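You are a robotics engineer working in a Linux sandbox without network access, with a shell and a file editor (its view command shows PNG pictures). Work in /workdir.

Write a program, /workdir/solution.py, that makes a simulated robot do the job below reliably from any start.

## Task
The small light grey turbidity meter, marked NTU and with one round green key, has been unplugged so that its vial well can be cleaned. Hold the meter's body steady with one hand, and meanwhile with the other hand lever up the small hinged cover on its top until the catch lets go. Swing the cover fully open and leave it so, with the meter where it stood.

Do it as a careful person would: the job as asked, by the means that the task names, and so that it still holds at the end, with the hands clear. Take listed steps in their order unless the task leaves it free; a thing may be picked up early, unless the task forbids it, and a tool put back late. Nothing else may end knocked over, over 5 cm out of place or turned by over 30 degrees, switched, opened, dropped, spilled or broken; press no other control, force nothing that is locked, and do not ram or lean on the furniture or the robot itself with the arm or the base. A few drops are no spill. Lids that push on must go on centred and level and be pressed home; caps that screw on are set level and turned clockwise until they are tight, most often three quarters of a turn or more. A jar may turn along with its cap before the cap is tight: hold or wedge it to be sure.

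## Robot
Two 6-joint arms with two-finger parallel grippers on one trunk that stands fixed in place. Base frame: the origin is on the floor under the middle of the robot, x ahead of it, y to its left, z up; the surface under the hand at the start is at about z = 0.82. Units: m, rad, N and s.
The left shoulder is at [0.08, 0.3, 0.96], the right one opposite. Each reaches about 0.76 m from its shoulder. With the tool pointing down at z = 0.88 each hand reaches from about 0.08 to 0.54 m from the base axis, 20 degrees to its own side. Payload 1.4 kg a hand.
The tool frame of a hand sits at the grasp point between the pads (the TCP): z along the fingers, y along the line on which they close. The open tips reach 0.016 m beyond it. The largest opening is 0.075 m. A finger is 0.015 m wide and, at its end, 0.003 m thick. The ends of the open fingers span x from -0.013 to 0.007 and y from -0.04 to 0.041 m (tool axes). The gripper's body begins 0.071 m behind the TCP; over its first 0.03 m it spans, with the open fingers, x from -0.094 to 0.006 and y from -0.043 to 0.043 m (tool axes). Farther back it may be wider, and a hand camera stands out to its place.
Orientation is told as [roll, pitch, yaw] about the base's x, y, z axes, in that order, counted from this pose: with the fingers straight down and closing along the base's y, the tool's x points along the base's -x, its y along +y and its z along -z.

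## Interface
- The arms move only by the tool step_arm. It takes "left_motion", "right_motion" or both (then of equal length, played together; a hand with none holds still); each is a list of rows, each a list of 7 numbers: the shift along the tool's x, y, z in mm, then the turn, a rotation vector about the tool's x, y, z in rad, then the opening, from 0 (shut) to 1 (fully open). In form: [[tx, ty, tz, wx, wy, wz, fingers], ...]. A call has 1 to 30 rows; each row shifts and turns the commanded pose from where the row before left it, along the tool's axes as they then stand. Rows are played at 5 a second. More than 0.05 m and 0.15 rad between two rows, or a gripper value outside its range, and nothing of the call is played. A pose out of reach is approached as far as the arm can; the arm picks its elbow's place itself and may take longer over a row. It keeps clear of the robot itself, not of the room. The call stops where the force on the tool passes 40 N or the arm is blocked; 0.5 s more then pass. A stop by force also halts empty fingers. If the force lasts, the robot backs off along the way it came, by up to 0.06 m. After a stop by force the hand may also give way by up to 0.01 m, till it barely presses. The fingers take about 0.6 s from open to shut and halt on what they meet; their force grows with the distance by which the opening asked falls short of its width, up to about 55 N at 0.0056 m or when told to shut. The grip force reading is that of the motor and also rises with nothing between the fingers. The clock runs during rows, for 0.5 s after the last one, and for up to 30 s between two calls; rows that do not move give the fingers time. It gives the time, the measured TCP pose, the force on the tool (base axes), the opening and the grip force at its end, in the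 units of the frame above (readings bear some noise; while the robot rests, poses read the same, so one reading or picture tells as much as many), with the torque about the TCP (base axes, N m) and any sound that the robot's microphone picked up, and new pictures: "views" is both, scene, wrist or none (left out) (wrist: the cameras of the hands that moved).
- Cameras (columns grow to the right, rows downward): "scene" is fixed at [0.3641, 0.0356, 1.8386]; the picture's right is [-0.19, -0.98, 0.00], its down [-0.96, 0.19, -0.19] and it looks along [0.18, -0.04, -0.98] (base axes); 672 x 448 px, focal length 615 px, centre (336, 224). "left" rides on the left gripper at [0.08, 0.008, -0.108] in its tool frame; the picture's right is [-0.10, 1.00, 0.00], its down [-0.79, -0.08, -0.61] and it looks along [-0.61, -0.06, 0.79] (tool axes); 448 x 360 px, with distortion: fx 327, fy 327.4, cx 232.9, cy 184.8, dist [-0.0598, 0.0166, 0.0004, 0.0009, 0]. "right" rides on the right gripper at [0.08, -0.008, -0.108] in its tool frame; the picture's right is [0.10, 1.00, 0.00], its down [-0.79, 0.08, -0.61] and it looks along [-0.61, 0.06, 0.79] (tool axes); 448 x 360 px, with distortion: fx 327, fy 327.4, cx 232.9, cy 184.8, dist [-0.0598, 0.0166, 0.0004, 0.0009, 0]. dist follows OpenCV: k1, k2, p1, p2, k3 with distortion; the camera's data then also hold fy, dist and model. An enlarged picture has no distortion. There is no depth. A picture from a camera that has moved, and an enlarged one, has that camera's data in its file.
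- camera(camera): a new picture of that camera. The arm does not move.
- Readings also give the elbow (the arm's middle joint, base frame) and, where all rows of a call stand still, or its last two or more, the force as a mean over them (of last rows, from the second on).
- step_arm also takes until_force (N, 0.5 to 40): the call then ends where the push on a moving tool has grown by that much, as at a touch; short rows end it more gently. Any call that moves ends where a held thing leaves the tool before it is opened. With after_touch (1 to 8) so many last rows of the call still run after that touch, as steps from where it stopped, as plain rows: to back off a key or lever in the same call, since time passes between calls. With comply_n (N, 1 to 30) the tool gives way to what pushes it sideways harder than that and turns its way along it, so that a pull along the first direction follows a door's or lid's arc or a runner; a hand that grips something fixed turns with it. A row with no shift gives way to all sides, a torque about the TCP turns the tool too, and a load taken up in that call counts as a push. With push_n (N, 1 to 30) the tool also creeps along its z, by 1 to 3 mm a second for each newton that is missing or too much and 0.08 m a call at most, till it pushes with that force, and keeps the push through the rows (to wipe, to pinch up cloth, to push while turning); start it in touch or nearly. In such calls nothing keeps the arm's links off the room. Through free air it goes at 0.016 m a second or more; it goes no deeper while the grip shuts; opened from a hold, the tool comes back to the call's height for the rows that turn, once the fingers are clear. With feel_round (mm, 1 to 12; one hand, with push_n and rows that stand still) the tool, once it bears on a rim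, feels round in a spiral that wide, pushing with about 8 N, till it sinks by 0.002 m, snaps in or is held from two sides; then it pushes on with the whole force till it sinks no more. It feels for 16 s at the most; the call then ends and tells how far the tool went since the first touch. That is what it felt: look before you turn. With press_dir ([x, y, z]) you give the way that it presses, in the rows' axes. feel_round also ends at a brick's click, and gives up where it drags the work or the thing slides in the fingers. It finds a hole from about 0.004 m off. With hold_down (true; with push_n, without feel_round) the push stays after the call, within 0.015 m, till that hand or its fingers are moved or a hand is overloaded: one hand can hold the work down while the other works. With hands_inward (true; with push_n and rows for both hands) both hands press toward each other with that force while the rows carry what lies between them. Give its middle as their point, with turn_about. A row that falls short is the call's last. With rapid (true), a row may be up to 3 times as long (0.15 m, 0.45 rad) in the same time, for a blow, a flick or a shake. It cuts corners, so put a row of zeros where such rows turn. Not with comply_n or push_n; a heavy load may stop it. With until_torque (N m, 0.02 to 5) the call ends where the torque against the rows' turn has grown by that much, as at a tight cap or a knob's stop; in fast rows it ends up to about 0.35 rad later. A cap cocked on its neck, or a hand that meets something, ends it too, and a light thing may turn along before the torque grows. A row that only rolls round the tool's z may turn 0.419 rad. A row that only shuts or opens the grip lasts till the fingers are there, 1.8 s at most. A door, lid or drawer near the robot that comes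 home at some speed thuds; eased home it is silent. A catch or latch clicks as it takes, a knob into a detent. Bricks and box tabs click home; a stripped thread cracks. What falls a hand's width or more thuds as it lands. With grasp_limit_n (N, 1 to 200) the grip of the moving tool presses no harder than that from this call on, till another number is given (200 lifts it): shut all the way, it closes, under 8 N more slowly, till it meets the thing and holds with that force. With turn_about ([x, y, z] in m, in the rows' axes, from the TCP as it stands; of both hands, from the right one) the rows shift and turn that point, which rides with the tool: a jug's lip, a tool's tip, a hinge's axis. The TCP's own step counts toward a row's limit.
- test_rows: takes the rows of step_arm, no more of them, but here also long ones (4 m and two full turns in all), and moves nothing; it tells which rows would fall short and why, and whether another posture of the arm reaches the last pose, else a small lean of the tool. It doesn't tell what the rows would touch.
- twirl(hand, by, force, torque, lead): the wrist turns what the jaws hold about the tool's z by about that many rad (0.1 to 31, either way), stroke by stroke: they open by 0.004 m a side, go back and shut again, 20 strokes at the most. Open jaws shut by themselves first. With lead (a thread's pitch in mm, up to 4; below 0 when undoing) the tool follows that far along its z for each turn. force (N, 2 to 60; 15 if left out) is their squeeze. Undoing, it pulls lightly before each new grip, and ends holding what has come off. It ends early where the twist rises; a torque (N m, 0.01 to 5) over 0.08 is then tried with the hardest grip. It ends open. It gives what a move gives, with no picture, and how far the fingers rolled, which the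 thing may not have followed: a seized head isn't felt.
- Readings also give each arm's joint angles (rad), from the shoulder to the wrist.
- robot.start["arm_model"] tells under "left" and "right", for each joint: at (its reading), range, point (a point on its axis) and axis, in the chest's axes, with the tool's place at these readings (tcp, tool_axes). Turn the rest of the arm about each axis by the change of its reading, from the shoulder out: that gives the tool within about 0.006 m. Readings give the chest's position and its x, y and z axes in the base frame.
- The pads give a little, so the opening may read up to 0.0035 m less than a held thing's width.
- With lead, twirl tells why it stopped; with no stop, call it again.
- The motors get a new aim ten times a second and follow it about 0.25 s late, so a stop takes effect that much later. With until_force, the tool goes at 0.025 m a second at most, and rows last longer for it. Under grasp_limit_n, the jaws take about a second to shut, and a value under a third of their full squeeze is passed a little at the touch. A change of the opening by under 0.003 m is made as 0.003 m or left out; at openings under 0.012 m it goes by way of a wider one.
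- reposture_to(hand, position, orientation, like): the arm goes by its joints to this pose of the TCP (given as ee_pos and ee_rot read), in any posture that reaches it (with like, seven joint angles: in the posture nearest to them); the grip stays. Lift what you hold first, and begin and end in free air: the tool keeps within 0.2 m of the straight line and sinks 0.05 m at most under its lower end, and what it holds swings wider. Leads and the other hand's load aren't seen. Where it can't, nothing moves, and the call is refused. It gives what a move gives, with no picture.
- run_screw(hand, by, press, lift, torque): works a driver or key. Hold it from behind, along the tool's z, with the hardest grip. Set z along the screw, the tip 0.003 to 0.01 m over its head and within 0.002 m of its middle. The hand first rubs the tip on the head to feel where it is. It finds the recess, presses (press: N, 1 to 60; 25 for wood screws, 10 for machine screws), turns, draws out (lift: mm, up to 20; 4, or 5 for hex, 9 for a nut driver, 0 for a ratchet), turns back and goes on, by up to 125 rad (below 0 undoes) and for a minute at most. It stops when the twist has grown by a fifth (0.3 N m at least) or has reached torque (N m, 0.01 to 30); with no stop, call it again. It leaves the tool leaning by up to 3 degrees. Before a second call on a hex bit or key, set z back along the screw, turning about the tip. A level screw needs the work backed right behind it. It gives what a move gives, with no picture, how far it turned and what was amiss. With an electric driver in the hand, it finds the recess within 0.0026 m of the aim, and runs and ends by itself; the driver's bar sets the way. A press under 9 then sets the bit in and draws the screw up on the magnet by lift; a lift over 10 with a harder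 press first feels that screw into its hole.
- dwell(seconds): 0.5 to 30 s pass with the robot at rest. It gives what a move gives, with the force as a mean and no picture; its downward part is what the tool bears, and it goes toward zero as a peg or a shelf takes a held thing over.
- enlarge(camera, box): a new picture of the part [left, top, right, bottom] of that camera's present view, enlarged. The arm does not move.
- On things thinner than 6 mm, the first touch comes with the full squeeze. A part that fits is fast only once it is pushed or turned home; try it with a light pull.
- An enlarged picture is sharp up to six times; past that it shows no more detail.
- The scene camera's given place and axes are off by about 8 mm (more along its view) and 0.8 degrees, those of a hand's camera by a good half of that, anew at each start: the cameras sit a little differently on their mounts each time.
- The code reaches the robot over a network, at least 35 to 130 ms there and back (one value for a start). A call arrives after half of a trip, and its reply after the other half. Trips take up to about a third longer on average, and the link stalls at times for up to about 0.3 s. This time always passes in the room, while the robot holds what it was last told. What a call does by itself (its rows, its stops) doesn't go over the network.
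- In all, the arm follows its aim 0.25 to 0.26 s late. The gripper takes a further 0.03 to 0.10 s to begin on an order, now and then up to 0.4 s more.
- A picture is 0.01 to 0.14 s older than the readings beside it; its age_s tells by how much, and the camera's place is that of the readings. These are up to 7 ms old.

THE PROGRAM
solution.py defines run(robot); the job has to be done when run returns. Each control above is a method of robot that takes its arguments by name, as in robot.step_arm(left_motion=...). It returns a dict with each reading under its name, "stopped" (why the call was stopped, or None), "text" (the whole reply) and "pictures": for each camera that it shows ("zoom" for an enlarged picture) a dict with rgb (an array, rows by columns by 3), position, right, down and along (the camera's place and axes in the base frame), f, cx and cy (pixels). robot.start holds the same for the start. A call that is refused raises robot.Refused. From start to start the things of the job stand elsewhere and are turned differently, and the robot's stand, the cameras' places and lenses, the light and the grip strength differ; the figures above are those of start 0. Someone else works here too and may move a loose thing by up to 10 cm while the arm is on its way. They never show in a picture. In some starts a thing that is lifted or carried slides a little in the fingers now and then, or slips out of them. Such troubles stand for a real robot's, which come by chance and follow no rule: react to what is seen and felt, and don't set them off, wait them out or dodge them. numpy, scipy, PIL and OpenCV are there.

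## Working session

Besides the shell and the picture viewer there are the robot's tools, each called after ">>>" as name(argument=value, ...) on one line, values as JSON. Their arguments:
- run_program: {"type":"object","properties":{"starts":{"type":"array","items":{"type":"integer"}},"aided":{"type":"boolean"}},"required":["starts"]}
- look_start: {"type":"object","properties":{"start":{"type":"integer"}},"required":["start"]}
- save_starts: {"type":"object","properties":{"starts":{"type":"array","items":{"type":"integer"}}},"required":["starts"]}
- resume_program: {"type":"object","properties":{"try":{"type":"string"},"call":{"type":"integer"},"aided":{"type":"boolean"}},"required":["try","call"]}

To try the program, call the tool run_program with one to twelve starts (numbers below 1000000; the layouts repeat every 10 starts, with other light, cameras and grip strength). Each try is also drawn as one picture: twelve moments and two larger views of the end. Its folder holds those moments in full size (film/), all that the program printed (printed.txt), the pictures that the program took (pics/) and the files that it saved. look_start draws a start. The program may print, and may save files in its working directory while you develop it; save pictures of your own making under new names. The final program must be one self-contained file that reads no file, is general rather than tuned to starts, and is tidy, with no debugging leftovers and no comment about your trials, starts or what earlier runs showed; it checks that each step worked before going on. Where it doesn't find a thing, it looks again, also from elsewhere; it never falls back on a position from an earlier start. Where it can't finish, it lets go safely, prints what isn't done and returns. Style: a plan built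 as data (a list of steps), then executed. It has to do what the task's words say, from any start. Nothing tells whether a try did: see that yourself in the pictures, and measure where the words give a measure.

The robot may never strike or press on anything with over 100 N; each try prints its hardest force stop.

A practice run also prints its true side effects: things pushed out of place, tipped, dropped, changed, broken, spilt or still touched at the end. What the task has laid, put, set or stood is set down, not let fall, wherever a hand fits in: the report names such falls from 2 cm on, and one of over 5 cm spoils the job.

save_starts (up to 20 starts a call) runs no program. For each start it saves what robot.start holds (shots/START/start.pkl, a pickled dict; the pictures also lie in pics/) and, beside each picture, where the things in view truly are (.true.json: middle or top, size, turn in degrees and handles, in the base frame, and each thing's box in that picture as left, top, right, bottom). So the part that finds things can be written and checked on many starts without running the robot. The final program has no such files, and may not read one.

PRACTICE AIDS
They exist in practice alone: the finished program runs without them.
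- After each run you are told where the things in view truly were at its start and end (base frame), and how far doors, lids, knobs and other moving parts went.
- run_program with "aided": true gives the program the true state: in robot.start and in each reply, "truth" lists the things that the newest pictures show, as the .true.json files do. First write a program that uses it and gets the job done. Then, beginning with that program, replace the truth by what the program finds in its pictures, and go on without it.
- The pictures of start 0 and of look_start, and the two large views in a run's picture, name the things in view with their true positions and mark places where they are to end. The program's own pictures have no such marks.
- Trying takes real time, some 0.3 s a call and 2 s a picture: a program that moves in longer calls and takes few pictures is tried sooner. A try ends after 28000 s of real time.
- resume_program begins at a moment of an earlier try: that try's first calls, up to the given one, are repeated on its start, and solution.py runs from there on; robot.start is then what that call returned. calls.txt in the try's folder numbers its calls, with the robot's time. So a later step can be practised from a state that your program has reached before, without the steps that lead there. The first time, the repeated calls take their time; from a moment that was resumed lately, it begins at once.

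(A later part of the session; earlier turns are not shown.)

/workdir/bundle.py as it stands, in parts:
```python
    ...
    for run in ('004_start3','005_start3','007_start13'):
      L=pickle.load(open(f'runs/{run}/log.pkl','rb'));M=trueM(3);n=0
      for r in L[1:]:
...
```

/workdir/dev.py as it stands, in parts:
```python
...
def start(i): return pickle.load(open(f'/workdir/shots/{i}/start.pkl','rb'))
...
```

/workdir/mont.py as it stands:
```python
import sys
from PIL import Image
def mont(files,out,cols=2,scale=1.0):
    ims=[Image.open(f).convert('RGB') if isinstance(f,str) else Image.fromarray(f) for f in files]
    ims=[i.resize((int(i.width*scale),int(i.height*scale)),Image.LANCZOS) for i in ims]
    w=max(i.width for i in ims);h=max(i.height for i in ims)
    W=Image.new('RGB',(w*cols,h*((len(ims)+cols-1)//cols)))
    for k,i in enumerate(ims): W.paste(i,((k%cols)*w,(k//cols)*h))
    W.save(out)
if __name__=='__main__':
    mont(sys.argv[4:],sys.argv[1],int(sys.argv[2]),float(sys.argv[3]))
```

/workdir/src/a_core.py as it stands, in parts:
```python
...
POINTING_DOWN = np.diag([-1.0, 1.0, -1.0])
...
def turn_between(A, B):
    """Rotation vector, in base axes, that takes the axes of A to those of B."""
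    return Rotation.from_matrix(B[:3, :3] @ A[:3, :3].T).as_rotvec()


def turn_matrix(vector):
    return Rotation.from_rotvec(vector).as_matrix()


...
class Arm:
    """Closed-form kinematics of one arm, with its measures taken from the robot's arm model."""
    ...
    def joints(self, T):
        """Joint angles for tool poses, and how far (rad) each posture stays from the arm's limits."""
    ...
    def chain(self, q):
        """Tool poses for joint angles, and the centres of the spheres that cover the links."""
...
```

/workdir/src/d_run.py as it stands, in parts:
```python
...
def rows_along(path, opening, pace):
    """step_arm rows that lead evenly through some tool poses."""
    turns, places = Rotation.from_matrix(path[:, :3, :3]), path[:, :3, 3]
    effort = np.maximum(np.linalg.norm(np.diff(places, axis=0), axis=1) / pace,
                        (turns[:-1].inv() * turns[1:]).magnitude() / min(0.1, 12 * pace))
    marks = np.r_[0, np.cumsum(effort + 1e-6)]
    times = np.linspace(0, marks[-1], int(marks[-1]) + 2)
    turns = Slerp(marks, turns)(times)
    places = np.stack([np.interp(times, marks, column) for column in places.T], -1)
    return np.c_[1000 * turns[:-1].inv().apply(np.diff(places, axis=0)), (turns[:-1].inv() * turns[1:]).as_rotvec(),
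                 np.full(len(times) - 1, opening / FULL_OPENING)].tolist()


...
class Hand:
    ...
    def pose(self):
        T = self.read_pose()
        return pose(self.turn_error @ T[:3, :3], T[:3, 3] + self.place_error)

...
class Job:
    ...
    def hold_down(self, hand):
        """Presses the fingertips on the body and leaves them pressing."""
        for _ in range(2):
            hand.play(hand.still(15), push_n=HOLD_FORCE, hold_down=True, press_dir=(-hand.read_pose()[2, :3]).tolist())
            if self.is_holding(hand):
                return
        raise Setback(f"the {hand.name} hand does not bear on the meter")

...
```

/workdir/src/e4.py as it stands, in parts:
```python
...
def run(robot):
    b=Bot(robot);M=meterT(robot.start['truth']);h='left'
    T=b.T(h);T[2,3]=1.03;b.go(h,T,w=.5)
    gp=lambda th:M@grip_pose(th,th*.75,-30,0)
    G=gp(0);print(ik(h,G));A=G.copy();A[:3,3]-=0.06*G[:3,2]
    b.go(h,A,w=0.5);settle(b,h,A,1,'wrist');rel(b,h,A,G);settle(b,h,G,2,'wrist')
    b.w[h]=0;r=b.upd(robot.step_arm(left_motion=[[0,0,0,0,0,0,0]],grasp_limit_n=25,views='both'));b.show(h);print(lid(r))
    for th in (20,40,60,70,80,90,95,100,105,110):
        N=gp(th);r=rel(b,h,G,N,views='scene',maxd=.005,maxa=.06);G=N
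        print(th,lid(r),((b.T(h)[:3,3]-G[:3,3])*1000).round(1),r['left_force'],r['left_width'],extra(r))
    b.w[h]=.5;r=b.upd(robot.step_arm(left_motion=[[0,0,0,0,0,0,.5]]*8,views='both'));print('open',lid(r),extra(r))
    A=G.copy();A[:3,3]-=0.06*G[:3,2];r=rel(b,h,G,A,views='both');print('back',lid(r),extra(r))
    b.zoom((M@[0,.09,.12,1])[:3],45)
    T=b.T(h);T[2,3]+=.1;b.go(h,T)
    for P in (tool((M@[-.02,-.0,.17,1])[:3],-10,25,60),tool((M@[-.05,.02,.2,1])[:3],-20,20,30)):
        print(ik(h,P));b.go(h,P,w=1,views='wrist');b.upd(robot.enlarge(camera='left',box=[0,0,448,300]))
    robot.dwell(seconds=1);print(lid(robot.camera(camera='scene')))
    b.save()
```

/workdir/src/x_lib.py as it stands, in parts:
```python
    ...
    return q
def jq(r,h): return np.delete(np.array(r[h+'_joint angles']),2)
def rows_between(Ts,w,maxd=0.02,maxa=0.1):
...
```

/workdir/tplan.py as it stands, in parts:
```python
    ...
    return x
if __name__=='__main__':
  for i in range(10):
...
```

```bash
cd /workdir && cat > tl.py <<'E'
from dev import *
def load(run):
    L,S=pickle.load(open(f'runs/{run}/log.pkl','rb'));return L,S
def rp(r,h): return pose(Rotation.from_euler('xyz',r[h+'_ee_rot']).as_matrix()@POINTING_DOWN,r[h+'_ee_pos'])
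def show(run,a,b):
    L,S=load(run);st={}
    for k,(c,arg,r) in enumerate(L,1):
        if a<=k<=b and c=='step_arm':
            h='left' if 'left_motion' in arg else 'right';A=rp(st,h);B=rp(r,h);C=A.copy()
            for row in arg[h+'_motion']: C=C@pose(turn_matrix(np.array(row[3:6])),np.array(row[:3])/1000)
            print(k,h,'cmd',((C-A)[:3,3]*1000).round(1),'got',((B-A)[:3,3]*1000).round(1),'drot',np.degrees(turn_between(C,B)).round(1),'F',r[h+'_force'],'w',r[h+'_width'],'dq',(np.delete(np.subtract(r[h+'_joint angles'],st[h+'_joint angles']),2)*57.3).round(1),{k:v for k,v in arg.items() if 'motion' not in k and k!='press_dir'})
        st.update(r)
if __name__=='__main__': show(sys.argv[1],int(sys.argv[2]),int(sys.argv[3]))
E
python3 tl.py 009_start9 21 22;python3 tl.py 009_start9 28 44; echo;python3 tl.py 009_start8 21 22; python3 tl.py 009_start8 32 37;python3 tl.py 009_start8 50 51; python3 -c "
from tl import *
L,S=load('009_start9');print(L[21][2]['text']);print(L[23][2]['text'][-900:])"; ls runs/009_start9/film runs/009_start9/pics | grep -v json | tr '\n' ' '
```

```text
21 right cmd [ -0.3  -4.8 -37.6] got [ -0.7  -2.7 -36.8] drot [-0.1 -0.1  0.4] F [-0.7, -0.2, 1.8] w 0.0 dq [-0.5  3.2  3.8 -6.2 -1.3 -0.6] {'until_force': 22.0}
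22 right cmd [0. 0. 0.] got [ 16.   20.7 -10.1] drot [ 5.8 -6.7  0.7] F [0.1, 1.4, 7.3] w 0.0 dq [  0.4   5.2   1.7 -15.9   0.3  -1. ] {'push_n': 12.0, 'hold_down': True}
28 left cmd [ 1.3  1.9 -1.9] got [ 1.1  0.5 -0.8] drot [-0.2 -0.2 -0.3] F [0.6, -0.6, 1.5] w 0.03 dq [ 0.   0.   0.4 -0.7  0.  -0.7] {'until_force': 22.0}
29 left cmd [ 20.5  -9.9 -20. ] got [ 18.5  -8.5 -22.5] drot [-0.   0.1 -0.2] F [-6.9, 4.2, -0.8] w 0.03 dq [ 0.1  6.2 -5.6 -0.3  0.2  0. ] {'until_force': 22.0}
30 left cmd [ 2.  -1.4  2.5] got [ 3.2 -0.8  4.6] drot [ 0.4 -0.   0.2] F [-8.3, 3.5, -1.2] w 0.03 dq [ 0.2  0.7 -2.3  1.5  0.7  0.1] {}
31 left cmd [-1.2 -0.6 -2.1] got [ 0.1 -1.6 -0.6] drot [ 0.  -0.3 -0.1] F [1.3, 0.4, 0.4] w 0.03 dq [ 0.   0.   0.4 -0.8 -0.4  0. ] {}
32 left cmd [-1.3  1.  -1.5] got [-1.6  0.5 -3.9] drot [ 0.2  0.2 -0.1] F [1.0, 0.5, 1.3] w 0.03 dq [0.  0.  0.6 0.  0.  0. ] {}
33 left cmd [0.3 0.5 2.4] got [-0.1  0.1 -0.2] drot [ 0.2  0.2 -0.1] F [-3.2, 1.8, -1.0] w 0.03 dq [0. 0. 0. 0. 0. 0.] {}
35 left cmd [0.4 0.1 2.9] got [0.2 0.2 1.4] drot [0.3 0.1 0. ] F [-4.1, 2.4, -1.6] w 0.03 dq [-0.1  0.  -0.3  0.4  0.   0. ] {'until_force': 22.0}
36 left cmd [0. 0. 0.] got [ 0.4 -0.1  1.4] drot [-0.1 -0.3 -0.1] F [-4.4, 2.3, 0.6] w 0.0086 dq [ 0.   0.  -0.2 -0.1  0.   0. ] {'grasp_limit_n': 20.0}
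37 left cmd [0. 0. 0.] got [0. 0. 0.] drot [0. 0. 0.] F [-3.8, 2.4, 0.5] w 0.0086 dq [ 0.   0.   0.   0.   0.  -0.1] {}
38 left cmd [ 31.5 -28.7  21.9] got [ 27.6 -25.7  21.3] drot [ 1.1  0.6 -0.8] F [-11.0, 5.9, -1.7] w 0.0086 dq [  0.8   7.4 -13.6   0.5  -1.6   1.4] {}
39 left cmd [ 3.6 -3.3  1. ] got [ 4.4 -3.1  1.7] drot [-0.1 -0.2 -0. ] F [-1.8, 1.9, 0.8] w 0.0086 dq [ 0.1  2.  -3.7  1.5  0.   0.1] {}
40 left cmd [-0.9  0.8 -0.3] got [ 0.2 -0.2 -0.1] drot [-0. -0. -0.] F [3.1, -0.2, 1.4] w 0.0086 dq [ 0.   0.   0.  -0.1  0.   0. ] {}
41 left cmd [0. 0. 0.] got [ 0.7 -0.6 -3.2] drot [-0.8  0.3  0.4] F [3.7, -1.7, 1.1] w 0.0238 dq [ 0.   0.1  0.9 -1.   0.   0.9] {'grasp_limit_n': 20.0}
42 left cmd [-28.9  17.1  51.7] got [-26.3  15.8  37.2] drot [0.5 0.5 0.7] F [1.1, -0.1, -1.9] w 0.0238 dq [ -0.2 -10.    8.7   1.8   0.6   0. ] {}
43 left cmd [-300.1  313.8   -4.5] got [-301.3  315.     2.2] drot [-1.1 -0.3 -0.2] F [1.2, -0.8, 2.2] w 0.0238 dq [-27.  -88.5  83.3   3.3   0.6 -78.9] {}
44 right cmd [-5.  -4.2 87.3] got [-13.1 -23.    8.2] drot [-8.9  9.9 -0.6] F [0.9, -0.1, -2.5] w 0.0 dq [-0.9 -4.7 -5.7 23.8 -1.   0.7] {}

21 left cmd [  0.3   2.5 -25.9] got [ -0.9   1.3 -27.2] drot [-0.2  0.   0.2] F [5.6, 0.9, 1.0] w 0.0 dq [-0.2 -1.3  8.9 -9.5  0.  -0.4] {'until_force': 22.0}
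22 left cmd [0. 0. 0.] got [ 11.9   3.4 -10.3] drot [-1.4 -5.  -0.1] F [-2.0, 2.3, 8.0] w 0.0 dq [-0.8 -0.1  5.  -9.9 -1.9  0.1] {'push_n': 12.0, 'hold_down': True}
32 right cmd [ 0.  -0.6  2.3] got [ 1.  -0.4  1.5] drot [-0.1  0.1  0.1] F [-5.9, -5.0, -3.5] w 0.0294 dq [-0.1  0.  -0.3  0.2  0.  -0.1] {'until_force': 22.0}
33 right cmd [ 21.7   6.8 -17.6] got [15.8  6.3  4.8] drot [ 0.5 -0.8  0.2] F [-9.6, -6.6, -1.1] w 0.0297 dq [-0.6  4.8 -8.7  2.8 -0.6 -0.6] {'until_force': 22.0}
34 right cmd [  5.9   0.5 -22.4] got [ 0.5  0.5 -1.8] drot [ 0.5 -0.5  0.6] F [-4.8, -2.2, 7.9] w 0.0297 dq [-0.2  0.3 -0.5  0.2 -0.5 -0.2] {}
35 right cmd [  5.4   0.  -20.6] got [ 0.6  0.3 -1.2] drot [ 0.3 -0.2  0.8] F [-13.1, -8.7, 9.0] w 0.0297 dq [-0.1  0.6 -0.9  0.6 -0.3 -0.1] {}
36 right cmd [  4.8  -0.3 -19.4] got [ 0.3  0.3 -1.4] drot [ 0.3 -0.4  0.9] F [-9.5, -4.0, 18.9] w 0.0297 dq [ 0.1  0.1  0.2 -0.4  0.1 -0.2] {}
37 right cmd [  4.5  -0.6 -18. ] got [ 0.4  0.2 -1.3] drot [ 0.  -0.2  0.9] F [-19.6, -15.0, 17.3] w 0.03 dq [ 0.   0.5 -0.9  0.7  0.   0. ] {}
50 left cmd [ -0.1   0.2 -37.3] got [ -1.6  -1.8 -38.4] drot [-0.1 -0.  -0.2] F [0.4, 1.1, 2.1] w 0.0 dq [ 0.2  1.1  7.2 -8.9 -0.1 -0.6] {'until_force': 22.0}
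51 left cmd [0. 0. 0.] got [ 31.    3.6 -12.4] drot [-0.2 -9.8  0.2] F [-0.5, 1.2, 6.6] w 0.0 dq [ -0.4   2.5   4.4 -16.6  -0.2   0. ] {'push_n': 12.0, 'hold_down': True}
time_s: 53.5
left_ee_pos: [0.3386, 0.3014, 1.021]
left_ee_rot: [0.005, -0.983, -0.004]
left_force: [0.4, 0.5, 1.1]
left_mean force: [1.07, -0.36, 0.81]
left_wrist_torque: [-0.02, 0.03, 0.0]
left_width: 0.0749
left_gripper_force: 0.0
left_joint angles: [-0.005, -0.689, 0.0, 2.393, 0.456, 1.571, -0.003]
left_elbow: [-0.0879, 0.2989, 1.1641]
right_ee_pos: [0.4967, 0.0604, 0.8787]
right_ee_rot: [-1.007, -0.175, 2.05]
right_force: [0.1, 1.4, 7.3]
right_mean force: [-1.96, -0.3, 6.72]
right_still pressing with: 12
right_wrist_torque: [-0.02, -0.01, 0.06]
right_width: 0.0
right_gripper_force: 8.0
right_joint angles: [0.82, 0.646, 0.0, 1.841, -0.349, 1.766, -1.243]
right_elbow: [0.1818, -0.1689, 1.171]
right joints allow a turn about the tool's z of: [3.316, -0.698]
chest position: [-0.0002, 0.0002, 0.96]
chest axes: [[1.0, 0.0, 0.0002], [0.0, 1.0, 0.0], [-0.0002, 0.0, 1.0]]
time_s: 62.3
left_ee_pos: [0.6052, 0.0184, 1.0301]
left_ee_rot: [-0.892, -0.119, 0.974]
left_force: [-6.3, 3.2, -2.1]
left_wrist_torque: [0.05, -0.08, 0.01]
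left_width: 0.03
left_gripper_force: 0.1
left_joint angles: [0.38, 0.66, 0.0, 1.086, 0.503, 1.477, 1.344]
left_elbow: [0.229, 0.232, 1.1689]
right_ee_pos: [0.4982, 0.0687, 0.8757]
right_ee_rot: [-1.047, -0.185, 2.07]
right_force: [-4.5, -0.3, 10.1]
right_still pressing with: 12
right_wrist_torque: [-0.05, -0.01, -0.06]
right_width: 0.0
right_gripper_force: 7.7
right_joint angles: [0.827, 0.674, 0.0, 1.845, -0.424, 1.763, -1.248]
right_elbow: [0.1849, -0.1639, 1.1659]
left joints allow a turn about the tool's z of: [3.491, -0.698]
chest position: [-0.0003, 0.0002, 0.96]
chest axes: [[1.0, 0.0, 0.0002], [0.0, 1.0, 0.0], [-0.0002, 0.0, 1.0]]
runs/009_start9/film: 00_0s.png 01_7s.png 02_19s.png 03_34s.png 04_40s.png 05_45s.png 06_54s.png 07_67s.png 08_78s.png 09_89s.png 10_102s.png 11_106s.png  runs/009_start9/pics: 000_left.png 000_right.png 000_scene.png 001_scene.png 006_left.png 014_right.png 015_scene.png 016_zoom.png 021_scene.png 022_right.png 025_scene.png 026_right.png 033_left.png 035_left.png 044_left.png 061_scene.png 062_zoom.png 
```

```bash
cd /workdir && cat > tj.py <<'E'
from tl import *
def jac(arm,q):
    T=arm.chain(q)[0];J=[]
    for e in np.eye(6):
        U=arm.chain(q+1e-5*e)[0];J.append(np.r_[(U-T)[:3,3],turn_between(T,U)]/1e-5)
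    return np.array(J).T
def series(run,i,h):
    L,S=load(run);s=start(i);arm=Arm(h,s);C=rp(s,h);out=[];prev=np.delete(s[h+'_joint angles'],2)
    for k,(c,arg,r) in enumerate(L,1):
        if c=='step_arm' and h+'_motion' in arg:
            if 'push_n' in arg: break
            for row in arg[h+'_motion']: C=C@pose(turn_matrix(np.array(row[3:6])),np.array(row[:3])/1000)
            q=np.delete(r[h+'_joint angles'],2);qm=arm.joints(rp(r,h))[0];qc=arm.joints(C)[0]
            tau=-jac(arm,q).T@np.r_[r[h+'_force'],r[h+'_wrist_torque']]
            out.append((k,q,qc-qm,q-prev,tau,qm-q));prev=q
    return out
if __name__=='__main__':
  np.set_printoptions(precision=2,suppress=True,linewidth=220)
  for run,i,h in (('009_start8',8,'right'),('009_start9',9,'left')):
    print(run)
    for k,q,e,dq,tau,m in series(run,i,h)[:22]: print(k,'e',(e*57.3).round(1),'dq',(dq*57.3).round(1),'tau',tau,'ik',(m*57.3).round(1))
E
python3 tj.py
```

```text
009_start8
6 e [ 0.   0.  -0.   0.1 -0.   0. ] dq [-0.1  0.   0.  -0.1  0.   0. ] tau [-0.01 -0.01  0.03  0.05  0.03 -0.02] ik [ 0.1 -0.1  0.1  0.1 -0.   0.1]
7 e [-0.2 -0.7 -0.5  0.2 -0.1 -0.2] dq [-1.9 -0.7 -1.   2.8  0.  -1.9] tau [-0.28 -0.04  0.36  0.36  0.16 -0.12] ik [ 0.  -0.1  0.  -0.   0.  -0. ]
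8 e [-0.1  0.1 -1.1  0.6  0.  -0.1] dq [ -0.4  -2.3 -21.5  22.3  -0.1  -0.5] tau [-0.26 -0.11  0.21  0.29  0.13 -0.09] ik [ 0.1 -0.   0.1 -0.  -0.   0.1]
9 e [ 0.3 -0.1  0.5 -1.  -0.1 -0.2] dq [  4.3 -63.2  65.3 -57.8  -0.5  -9.2] tau [ 0.27  0.64  1.3   0.63 -0.18  0.  ] ik [ 0.1 -0.1  0.   0.   0.2  0. ]
10 e [ 0.2  0.2  0.  -0.5 -0.2 -0.1] dq [ 0.1 -0.3  0.5 -0.5  0.  -0.2] tau [ 0.4   0.19  0.69  0.41 -0.23  0.03] ik [ 0.2 -0.  -0.   0.1  0.3  0.1]
23 e [ 0.1  0.2 -0.  -0.4 -0.1  0.1] dq [ 0.1  0.   0.1 -0.1 -0.1 -0.1] tau [ 0.26 -0.21 -0.72 -0.49 -0.15  0.1 ] ik [ 0.2 -0.  -0.1  0.   0.2  0. ]
24 e [ 0.3  1.6 -2.2  1.2  0.5  0.4] dq [ 26.3  82.9 -84.4   7.8  17.8  77.8] tau [-0.11 -1.09 -1.89 -1.48  0.03  0.27] ik [ 0.  -0.  -0.1  0.  -0.  -0. ]
26 e [ 0.2  0.9  0.3 -0.6  0.6  0.2] dq [ 1.1  3.3  0.8 -6.2  2.2  2.4] tau [-0.15  0.95  0.58  0.17  0.05 -0.01] ik [-0.   0.1 -0.3  0.3  0.   0. ]
27 e [ 0.2  0.3  0.  -0.3  0.5  0.1] dq [ 0.   0.   2.4 -1.8  0.4  0. ] tau [ 0.25  0.72  0.67  0.35 -0.05 -0.05] ik [ 0.1  0.   0.  -0.1 -0.1 -0.1]
28 e [ 0.  -0.2 -0.3  0.1  0.1  0. ] dq [ 0.1  0.   0.  -0.1  0.1  0. ] tau [ 0.87  0.79  0.93  0.6  -0.17 -0.15] ik [-0.  -0.1  0.1 -0.1  0.1 -0.1]
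29 e [-0.  -0.7 -0.5 -0.  -0.1 -0.2] dq [-0.1 -0.1  0.1  0.3  0.   0. ] tau [ 0.17 -1.29 -1.16 -0.62 -0.01  0.1 ] ik [ 0.   0.1 -0.1  0.1 -0.1 -0. ]
30 e [-0.1 -0.5 -1.   0.4 -0.1 -0.1] dq [ 0.  -0.6  0.1 -0.3 -0.4 -0.1] tau [ 0.06 -0.55  0.12  0.33  0.04 -0.09] ik [ 0.  -0.1  0.1 -0.1  0.1 -0.1]
32 e [-0.  -0.9 -0.5  0.1 -0.  -0. ] dq [-0.1  0.  -0.3  0.2  0.  -0.1] tau [ 0.09 -1.77 -2.55 -1.76 -0.05  0.26] ik [-0.   0.1 -0.2  0.1 -0.  -0. ]
33 e [-0.3  1.4 -0.2 -1.4 -0.2  0. ] dq [-0.6  4.8 -8.7  2.8 -0.6 -0.6] tau [-0.56 -0.1  -1.85 -1.91  0.02  0.29] ik [-0.  -0.1 -0.  -0.1 -0.  -0. ]
34 e [-0.5  3.3  0.4 -3.2  0.2  0.3] dq [-0.2  0.3 -0.5  0.2 -0.5 -0.2] tau [-0.82  4.98  2.52  0.39  0.1  -0.07] ik [ 0.   0.2 -0.2  0.2 -0.   0. ]
35 e [-0.7  4.9  1.6 -5.5  0.8  0.6] dq [-0.1  0.6 -0.9  0.6 -0.3 -0.1] tau [-0.94  6.15  1.71 -1.03  0.08  0.15] ik [ 0.1  0.1 -0.2  0.1  0.   0. ]
36 e [-0.8  6.7  1.8 -6.9  1.4  1.1] dq [ 0.1  0.1  0.2 -0.4  0.1 -0.2] tau [-1.98 11.94  6.43  1.4   0.4  -0.21] ik [-0.  -0.1  0.1 -0.  -0.   0.1]
37 e [-1.   8.1  2.8 -8.9  1.8  1.6] dq [ 0.   0.5 -0.9  0.7  0.   0. ] tau [-0.54 11.61  3.99 -1.13 -0.06  0.25] ik [-0.  -0.   0.1 -0.   0.   0. ]
38 e [-0.2  1.7  1.5  1.6  0.6  0. ] dq [ 0.6 -4.4  9.1 -7.2  2.3  2.6] tau [-0.12  3.05  1.47  0.29  0.    0.02] ik [ 0.1 -0.   0.1 -0.   0.  -0. ]
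39 e [-0.2 -0.7  1.3 -0.3 -0.3 -0.5] dq [-21.3 -85.1  77.    7.9 -13.8 -77.1] tau [-0.09  0.55  1.23  0.7   0.03 -0.05] ik [ 0.2 -0.  -0.   0.1  0.1  0.1]
52 e [ 0.3  0.6  0.1 -0.3 -0.2 -0.4] dq [  21.    81.2  -79.1    8.2   -8.2 -105. ] tau [ 0.38 -0.99 -2.1  -1.74 -0.2  -0.35] ik [ 0.  -0.  -0.   0.1 -0.  -0. ]
54 e [ 0.2  0.7  0.3 -0.8  0.3  0.4] dq [ 1.6  3.1  1.8 -8.4  2.5  0.9] tau [ 0.65  0.01 -0.49 -0.51 -0.21 -0.02] ik [ 0.   0.1  0.  -0.  -0.   0. ]
009_start9
2 e [-0.1 -0.8 -0.6  0.4 -0.  -0.1] dq [ 0.   0.  -1.6  2.6  0.   0. ] tau [-0.08 -0.49 -0.19  0.23  0.01  0.05] ik [ 0.1 -0.1 -0.   0.1 -0.  -0. ]
3 e [-0.2  0.4 -0.8  0.4 -0.  -0.2] dq [  0.1  -2.4 -22.3  22.8   0.    0. ] tau [-0.21 -0.44 -0.99 -0.66  0.09  0.02] ik [ 0. -0. -0.  0. -0.  0.]
4 e [-0.2 -0.4  0.4 -0.5 -0.3  0. ] dq [  0.  -63.5  67.7 -59.1   0.4   0.1] tau [-0.38  0.31  0.83  0.44  0.24 -0.09] ik [-0.1  0.1 -0.   0.  -0.1 -0.1]
23 e [-0.1 -0.1 -0.  -0.1 -0.2  0. ] dq [-0.2 -0.4  0.5 -0.3 -0.1 -0.1] tau [-0.37 -0.19 -0.42 -0.24  0.21 -0.09] ik [ 0.1  0.1 -0.1  0.   0.   0. ]
24 e [ 0.2  0.4 -0.3  0.3 -0.2  0.3] dq [ 22.2  77.6 -75.1   3.   -5.3  77.3] tau [-0.01 -0.7  -1.82 -1.41  0.08  0.32] ik [ 0.1 -0.  -0.  -0.   0.  -0. ]
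26 e [ 0.2  0.6 -0.3  0.1 -0.1 -0.4] dq [  0.1   0.5   7.7 -11.   -1.4  -3.6] tau [ 0.45  1.    1.3   0.74 -0.16 -0.21] ik [ 0.1  0.   0.1 -0.1  0.   0.1]
28 e [ 0.1  0.6 -0.2  0.3  0.2 -0.4] dq [ 0.   0.   0.4 -0.7  0.  -0.7] tau [-0.15  0.85  0.77  0.37  0.07 -0.1 ] ik [-0.   0.1 -0.  -0.1 -0.1  0. ]
29 e [ 0.2  1.1 -1.6  1.   0.5 -0.2] dq [ 0.1  6.2 -5.6 -0.3  0.2  0. ] tau [ 0.31 -0.33 -1.68 -1.29  0.23  0.2 ] ik [-0.   0.   0.  -0.1 -0.1  0.1]
30 e [ 0.2  1.  -0.6  0.2  0.1 -0.1] dq [ 0.2  0.7 -2.3  1.5  0.7  0.1] tau [-0.48 -0.47 -1.92 -1.47  0.39  0.27] ik [-0.   0.  -0.   0.1 -0.1 -0.1]
31 e [0.2 0.7 0.  0.  0.  0. ] dq [ 0.   0.   0.4 -0.8 -0.4  0. ] tau [ 0.65  0.24  0.36  0.24 -0.2  -0.05] ik [ 0.   0.1 -0.1  0.1  0.1 -0. ]
32 e [ 0.1  0.5  0.  -0.  -0.   0.1] dq [0.  0.  0.6 0.  0.  0. ] tau [ 0.57  0.73  0.62  0.28 -0.14 -0.02] ik [ 0.  -0.  -0.1  0.   0.   0. ]
33 e [ 0.   0.3 -0.1  0.  -0.   0.2] dq [0. 0. 0. 0. 0. 0.] tau [ 0.07 -0.5  -0.99 -0.66  0.04  0.19] ik [ 0. -0.  0. -0.  0.  0.]
35 e [-0.   0.3 -0.1 -0.1 -0.2  0.4] dq [-0.1  0.  -0.3  0.4  0.   0. ] tau [ 0.15 -0.86 -1.43 -0.94  0.03  0.23] ik [ 0.1  0.  -0.1  0.1  0.  -0. ]
36 e [-0.   0.4 -0.2  0.2 -0.2  0.4] dq [ 0.   0.  -0.2 -0.1  0.   0. ] tau [-0.08  0.6  -0.43 -0.49  0.22  0.22] ik [ 0.  -0.1  0.1 -0.1 -0.  -0.1]
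37 e [-0.   0.4 -0.2  0.2 -0.2  0.4] dq [ 0.   0.   0.   0.   0.  -0.1] tau [ 0.16  0.54 -0.37 -0.41  0.15  0.18] ik [ 0.  -0.1  0.1 -0.1 -0.   0. ]
38 e [ 0.2  1.  -0.6 -1.2  0.3  1.6] dq [  0.8   7.4 -13.6   0.5  -1.6   1.4] tau [-0.24 -0.64 -2.27 -1.95  0.55  0.58] ik [-0.   0.1  0.  -0.   0.   0. ]
39 e [ 0.2  1.  -0.6 -0.9  0.4  1.6] dq [ 0.1  2.  -3.7  1.5  0.   0.1] tau [ 0.32  0.54 -0.   -0.24  0.15  0.23] ik [ 0. -0.  0. -0.  0. -0.]
40 e [ 0.2  0.4  0.4 -1.3  0.4  1.6] dq [ 0.   0.   0.  -0.1  0.   0. ] tau [ 0.64  0.65  0.8   0.49 -0.16  0.16] ik [ 0.  0. -0.  0.  0.  0.]
41 e [ 0.2  0.4 -0.6 -0.2  0.4  0.6] dq [ 0.   0.1  0.9 -1.   0.   0.9] tau [ 0.07  0.53  0.91  0.68 -0.11 -0.03] ik [ 0.  -0.1  0.  -0.1 -0.   0. ]
42 e [-0.1 -0.6 -1.5  1.1 -0.6  0.4] dq [ -0.2 -10.    8.7   1.8   0.6   0. ] tau [ 0.26 -1.18 -0.63 -0.13 -0.2   0.15] ik [-0.   0.   0.2 -0.2 -0.   0. ]
43 e [ 0.4  0.1  0.2 -0.6  0.4  0. ] dq [-27.  -88.5  83.3   3.3   0.6 -78.9] tau [-0.21  0.41  1.02  0.52  0.12 -0.04] ik [-0.1 -0.1  0.  -0.  -0.   0. ]
```

```bash
cd /workdir && ls runs | tail -20 && wc -l src/*.py
```

```text
002_start2
003_start4
003_start6
004_start3
005_start3
006_start3
007_start13
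008_start3
009_start1
009_start5
009_start8
009_start9
  195 src/a_core.py
    7 src/a_head.py
  403 src/b_vision.py
  280 src/c_plan.py
  370 src/d_run.py
   21 src/e1.py
   36 src/e2.py
   31 src/e3.py
   35 src/e4.py
   76 src/x_lib.py
   74 src/z_debug.py
 1528 total
```

```bash
cd /workdir && cat src/a_head.py src/a_core.py
```

```text
"""Opens the turbidity meter's cover with one hand while the other hand holds the meter's body down.

The meter is found by fitting its outline to the scene picture, and each hand is then corrected by the same fit in
its own camera's picture. The work goes in rounds: look, choose a hold and a stroke that both arms can reach, build
the list of steps, execute it, clear the hands. A stroke pinches the cover's handle and carries it along its arc;
where the arm cannot follow all the way, the next round pushes the raised cover on to its stop.
"""
from collections import namedtuple

import cv2
import numpy as np
from scipy.sparse.csgraph import dijkstra
from scipy.spatial.distance import cdist
from scipy.spatial.transform import Rotation, Slerp

BENCH_Z = 0.82
HANDS = ("left", "right")
FULL_OPENING = 0.075
POINTING_DOWN = np.diag([-1.0, 1.0, -1.0])


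# ---------------------------------------------------------------- poses

def rot(axis, angle):
    """Rotation matrices about the x (0), y (1) or z (2) axis, for an array of angles."""
    angle = np.asarray(angle, float)
    i, j = (axis + 1) % 3, (axis + 2) % 3
    R = np.zeros(angle.shape + (3, 3))
    R[..., axis, axis] = 1
    R[..., i, i] = R[..., j, j] = np.cos(angle)
    R[..., j, i] = np.sin(angle)
    R[..., i, j] = -R[..., j, i]
    return R


def pose(R=np.eye(3), p=(0, 0, 0)):
    R, p = np.asarray(R, float), np.asarray(p, float)
    T = np.zeros(np.broadcast_shapes(R.shape[:-2], p.shape[:-1]) + (4, 4))
    T[..., :3, :3], T[..., :3, 3], T[..., 3, 3] = R, p, 1
    return T


def inverse(T):
    return np.linalg.inv(T)


def apply(T, points):
    return np.asarray(points) @ np.swapaxes(T[..., :3, :3], -1, -2) + T[..., None, :3, 3]


def shifted(T, shift):
    return pose(T[..., :3, :3], T[..., :3, 3] + shift)


def turn_between(A, B):
    """Rotation vector, in base axes, that takes the axes of A to those of B."""
    return Rotation.from_matrix(B[:3, :3] @ A[:3, :3].T).as_rotvec()


def turn_matrix(vector):
    return Rotation.from_rotvec(vector).as_matrix()


def unit(v):
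    return v / np.linalg.norm(v, axis=-1, keepdims=True)


# ---------------------------------------------------------------- the meter
# Meter frame: origin under its middle, x to the right of someone facing the keys, y to the rear.

PANEL_TOP, PANEL_SLOPE, DECK_Z = 0.083, 0.35, 0.045
PIVOT = np.array([0.0, 0.097, 0.089])
BAR = np.array([0.0, 0.040, 0.146])
BAR_HALF, BAR_RADIUS = 0.020, 0.0042
TOWER = np.array([[-0.0543, 0.0057, 0.0], [0.0543, 0.1143, 0.085]])
COVER = np.array([[-0.0347, 0.0253, 0.0865], [0.0347, 0.0947, 0.1196]])
DECK = np.array([[-0.1, 0.0, 0.004], [0.1, 0.125, DECK_Z]])
CONSOLE = np.array([[-0.1, -0.125, 0.004], [0.1, 0.005, PANEL_TOP]])
BOW = np.array([[-0.0245, 0.0355, 0.118], [0.0245, 0.0445, 0.1505]])
FULLY_OPEN = np.radians(90)


def on_panel(x, y, lift=0.0):
    return np.array([x, y, PANEL_TOP + PANEL_SLOPE * y + lift])


def cover_pose(angle):
    """Where the cover's points go, in the meter frame, when it is open by this angle."""
    R = rot(0, -np.asarray(angle))
    return pose(R, PIVOT - R @ PIVOT)


def box_distance(points, box):
    d = np.maximum(box[0] - points, points - box[1])
    return np.linalg.norm(np.maximum(d, 0), axis=-1) + np.minimum(d.max(-1), 0)


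def body_distance(points):
    slope = (points[..., 2] - PANEL_TOP - PANEL_SLOPE * points[..., 1]) / np.hypot(1, PANEL_SLOPE)
    console = np.maximum(box_distance(points, CONSOLE), slope)
    return np.minimum(console, np.minimum(box_distance(points, DECK), box_distance(points, TOWER)))


# ---------------------------------------------------------------- the arms

# Spheres (x, y, z, radius) in the tool frame; a finger's y is counted from its pad.
FINGER = np.array([
    [0.003, 0.002, 0.014, 0.002], [-0.007, 0.002, 0.014, 0.002],
    [0.003, 0.003, 0.000, 0.003], [-0.017, 0.003, 0.000, 0.003],
    [0.002, 0.005, -0.016, 0.006], [-0.013, 0.005, -0.016, 0.006], [-0.028, 0.005, -0.016, 0.006],
    [0.000, 0.009, -0.036, 0.010], [-0.022, 0.009, -0.036, 0.010], [-0.044, 0.008, -0.036, 0.009],
    [-0.002, 0.014, -0.058, 0.014], [-0.030, 0.014, -0.058, 0.014], [-0.058, 0.012, -0.058, 0.012],
    [-0.088, 0.010, -0.060, 0.010], [0.002, 0.036, -0.066, 0.009], [-0.088, 0.036, -0.066, 0.009]])
PALM = np.array(
    [[x, y, -0.079, 0.012] for x in (0.0, -0.044, -0.086) for y in (-0.034, 0.0, 0.034)]
    + [[-0.044, 0, z, 0.031] for z in (-0.105, -0.135, -0.166)]
    + [[-0.083, 0, -0.098, 0.018]]
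    + [[x, 0, -0.118, 0.010] for x in (0.005, 0.030, 0.055)] + [[0.088, 0, -0.118, 0.024]])
CAMERA_AT = np.array([0.08, 0.0, -0.108])
CAMERA_ALONG = np.array([-0.61, 0.0, 0.79])
LINK_RADII = np.array([0.036, 0.042, 0.038, 0.036, 0.036, 0.036, 0.045, 0.04, 0.04])
RADII = np.r_[FINGER[:, 3], FINGER[:, 3], PALM[:, 3], LINK_RADII]
BEHIND_TCP = -np.r_[FINGER[:, 2], FINGER[:, 2], PALM[:, 2], -np.ones(len(LINK_RADII))]
NEAR_TIP, ON_FINGER = BEHIND_TCP < 0.02, BEHIND_TCP < 0.04


def gripper_spheres(T, opening):
    finger = FINGER[:, :3] + np.asarray(opening)[..., None, None] * [0, 0.5, 0]
    return np.concatenate([apply(T, finger), apply(T, finger * [1, -1, 1]), apply(T, PALM[:, :3])], -2)


class Arm:
    """Closed-form kinematics of one arm, with its measures taken from the robot's arm model."""

    def __init__(self, name, start):
        model = start["arm_model"][name]
        point = np.array(model["point"]) + start["chest position"]
        axis, at = np.array(model["axis"]), model["at"]
        wrist = point[6] + axis[6] * ((point[5] - point[6]) @ axis[6])
        upper, fore = point[3] - point[1], point[4] - point[3]
        self.name = name
        self.side = np.sign(axis[0][2])
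        self.base = np.r_[point[0][:2], point[1][2]]
        self.shoulder = np.linalg.norm(point[1] - self.base)
        self.upper, self.fore = np.linalg.norm(upper), np.linalg.norm(fore)
        self.knuckle = np.linalg.norm(wrist - point[4])
        self.crook = at[3] - np.arccos(unit(upper) @ unit(fore))
        self.wrist = np.array(model["tool_axes"]) @ (wrist - model["tcp"] - start["chest position"])
        self.range = np.delete(np.array(model["range"]), 2, axis=0)

    def joints(self, T):
        """Joint angles for tool poses, and how far (rad) each posture stays from the arm's limits."""
        R = T[..., :3, :3]
        w = T[..., :3, 3] + R @ self.wrist - self.base
        heading = np.arctan2(w[..., 1], w[..., 0])
        M = rot(2, -heading) @ R @ POINTING_DOWN
        pitch = np.arctan2(M[..., 0, 2], M[..., 2, 2]) + np.pi
        yaw = -np.arcsin(np.clip(M[..., 1, 2], -1, 1))
        roll = np.arctan2(M[..., 1, 0], M[..., 1, 1])
        out = np.hypot(w[..., 0], w[..., 1]) - self.shoulder - self.knuckle * np.sin(pitch)
        up = w[..., 2] - self.knuckle * np.cos(pitch)
        cosine = (out ** 2 + up ** 2 - self.upper ** 2 - self.fore ** 2) / (2 * self.upper * self.fore)
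        bend = np.arccos(np.clip(cosine, -1, 1))
        lean = np.arctan2(out, up) - np.arctan2(self.fore * np.sin(bend), self.upper + self.fore * np.cos(bend))
        q = np.stack([self.side * heading, lean, bend + self.crook, pitch - lean - bend - self.crook,
                      np.pi / 2 - self.side * yaw, -self.side * roll], -1)
        spare = np.minimum(q - self.range[:, 0], self.range[:, 1] - q).min(-1)
        stretch = np.where(cosine < 1, bend, 1 - cosine) - 0.25
        return q, np.minimum(spare, np.minimum(stretch, 1.3 - np.abs(yaw)))

    def chain(self, q):
        """Tool poses for joint angles, and the centres of the spheres that cover the links."""
        H = rot(2, self.side * q[..., 0])

        def along(angle):
            return H[..., 0] * np.sin(angle)[..., None] + H[..., 2] * np.cos(angle)[..., None]

        pitch = q[..., 1] + q[..., 2] + q[..., 3]
        shoulder = self.base + self.shoulder * H[..., 0]
        elbow = shoulder + self.upper * along(q[..., 1])
        knuckle = elbow + self.fore * along(q[..., 1] + q[..., 2] - self.crook)
        wrist = knuckle + self.knuckle * along(pitch)
        R = (H @ rot(1, pitch - np.pi) @ rot(0, -self.side * (q[..., 4] - np.pi / 2))
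             @ rot(2, -self.side * q[..., 5]) @ POINTING_DOWN)
        links = [wrist + 0.05 * along(pitch - np.pi / 2)]
        links += [knuckle + k * (elbow - knuckle) for k in np.linspace(0, 1, 6)]
        links += [elbow + k * (shoulder - elbow) for k in (0.3, 0.6)]
        return pose(R, wrist - R @ self.wrist), np.stack(links, -2)

    def spheres(self, q, opening):
        T, links = self.chain(q)
        return np.concatenate([gripper_spheres(T, opening), links], -2)


def limbs(spheres):
    """Splits an arm's spheres, with their radii, into roughly convex groups."""
    n = len(FINGER)
    cuts = [0, n, 2 * n, 2 * n + 13, 2 * n + len(PALM), len(RADII) - 2, len(RADII)]
    groups = [np.arange(a, b) for a, b in zip(cuts, cuts[1:])]
    groups[0], groups[1] = groups[0][:-2], groups[1][:-2]
    groups[-1] = np.r_[groups[-1][0] - 1, groups[-1]]
    return [(spheres[g], RADII[g]) for g in groups]
```

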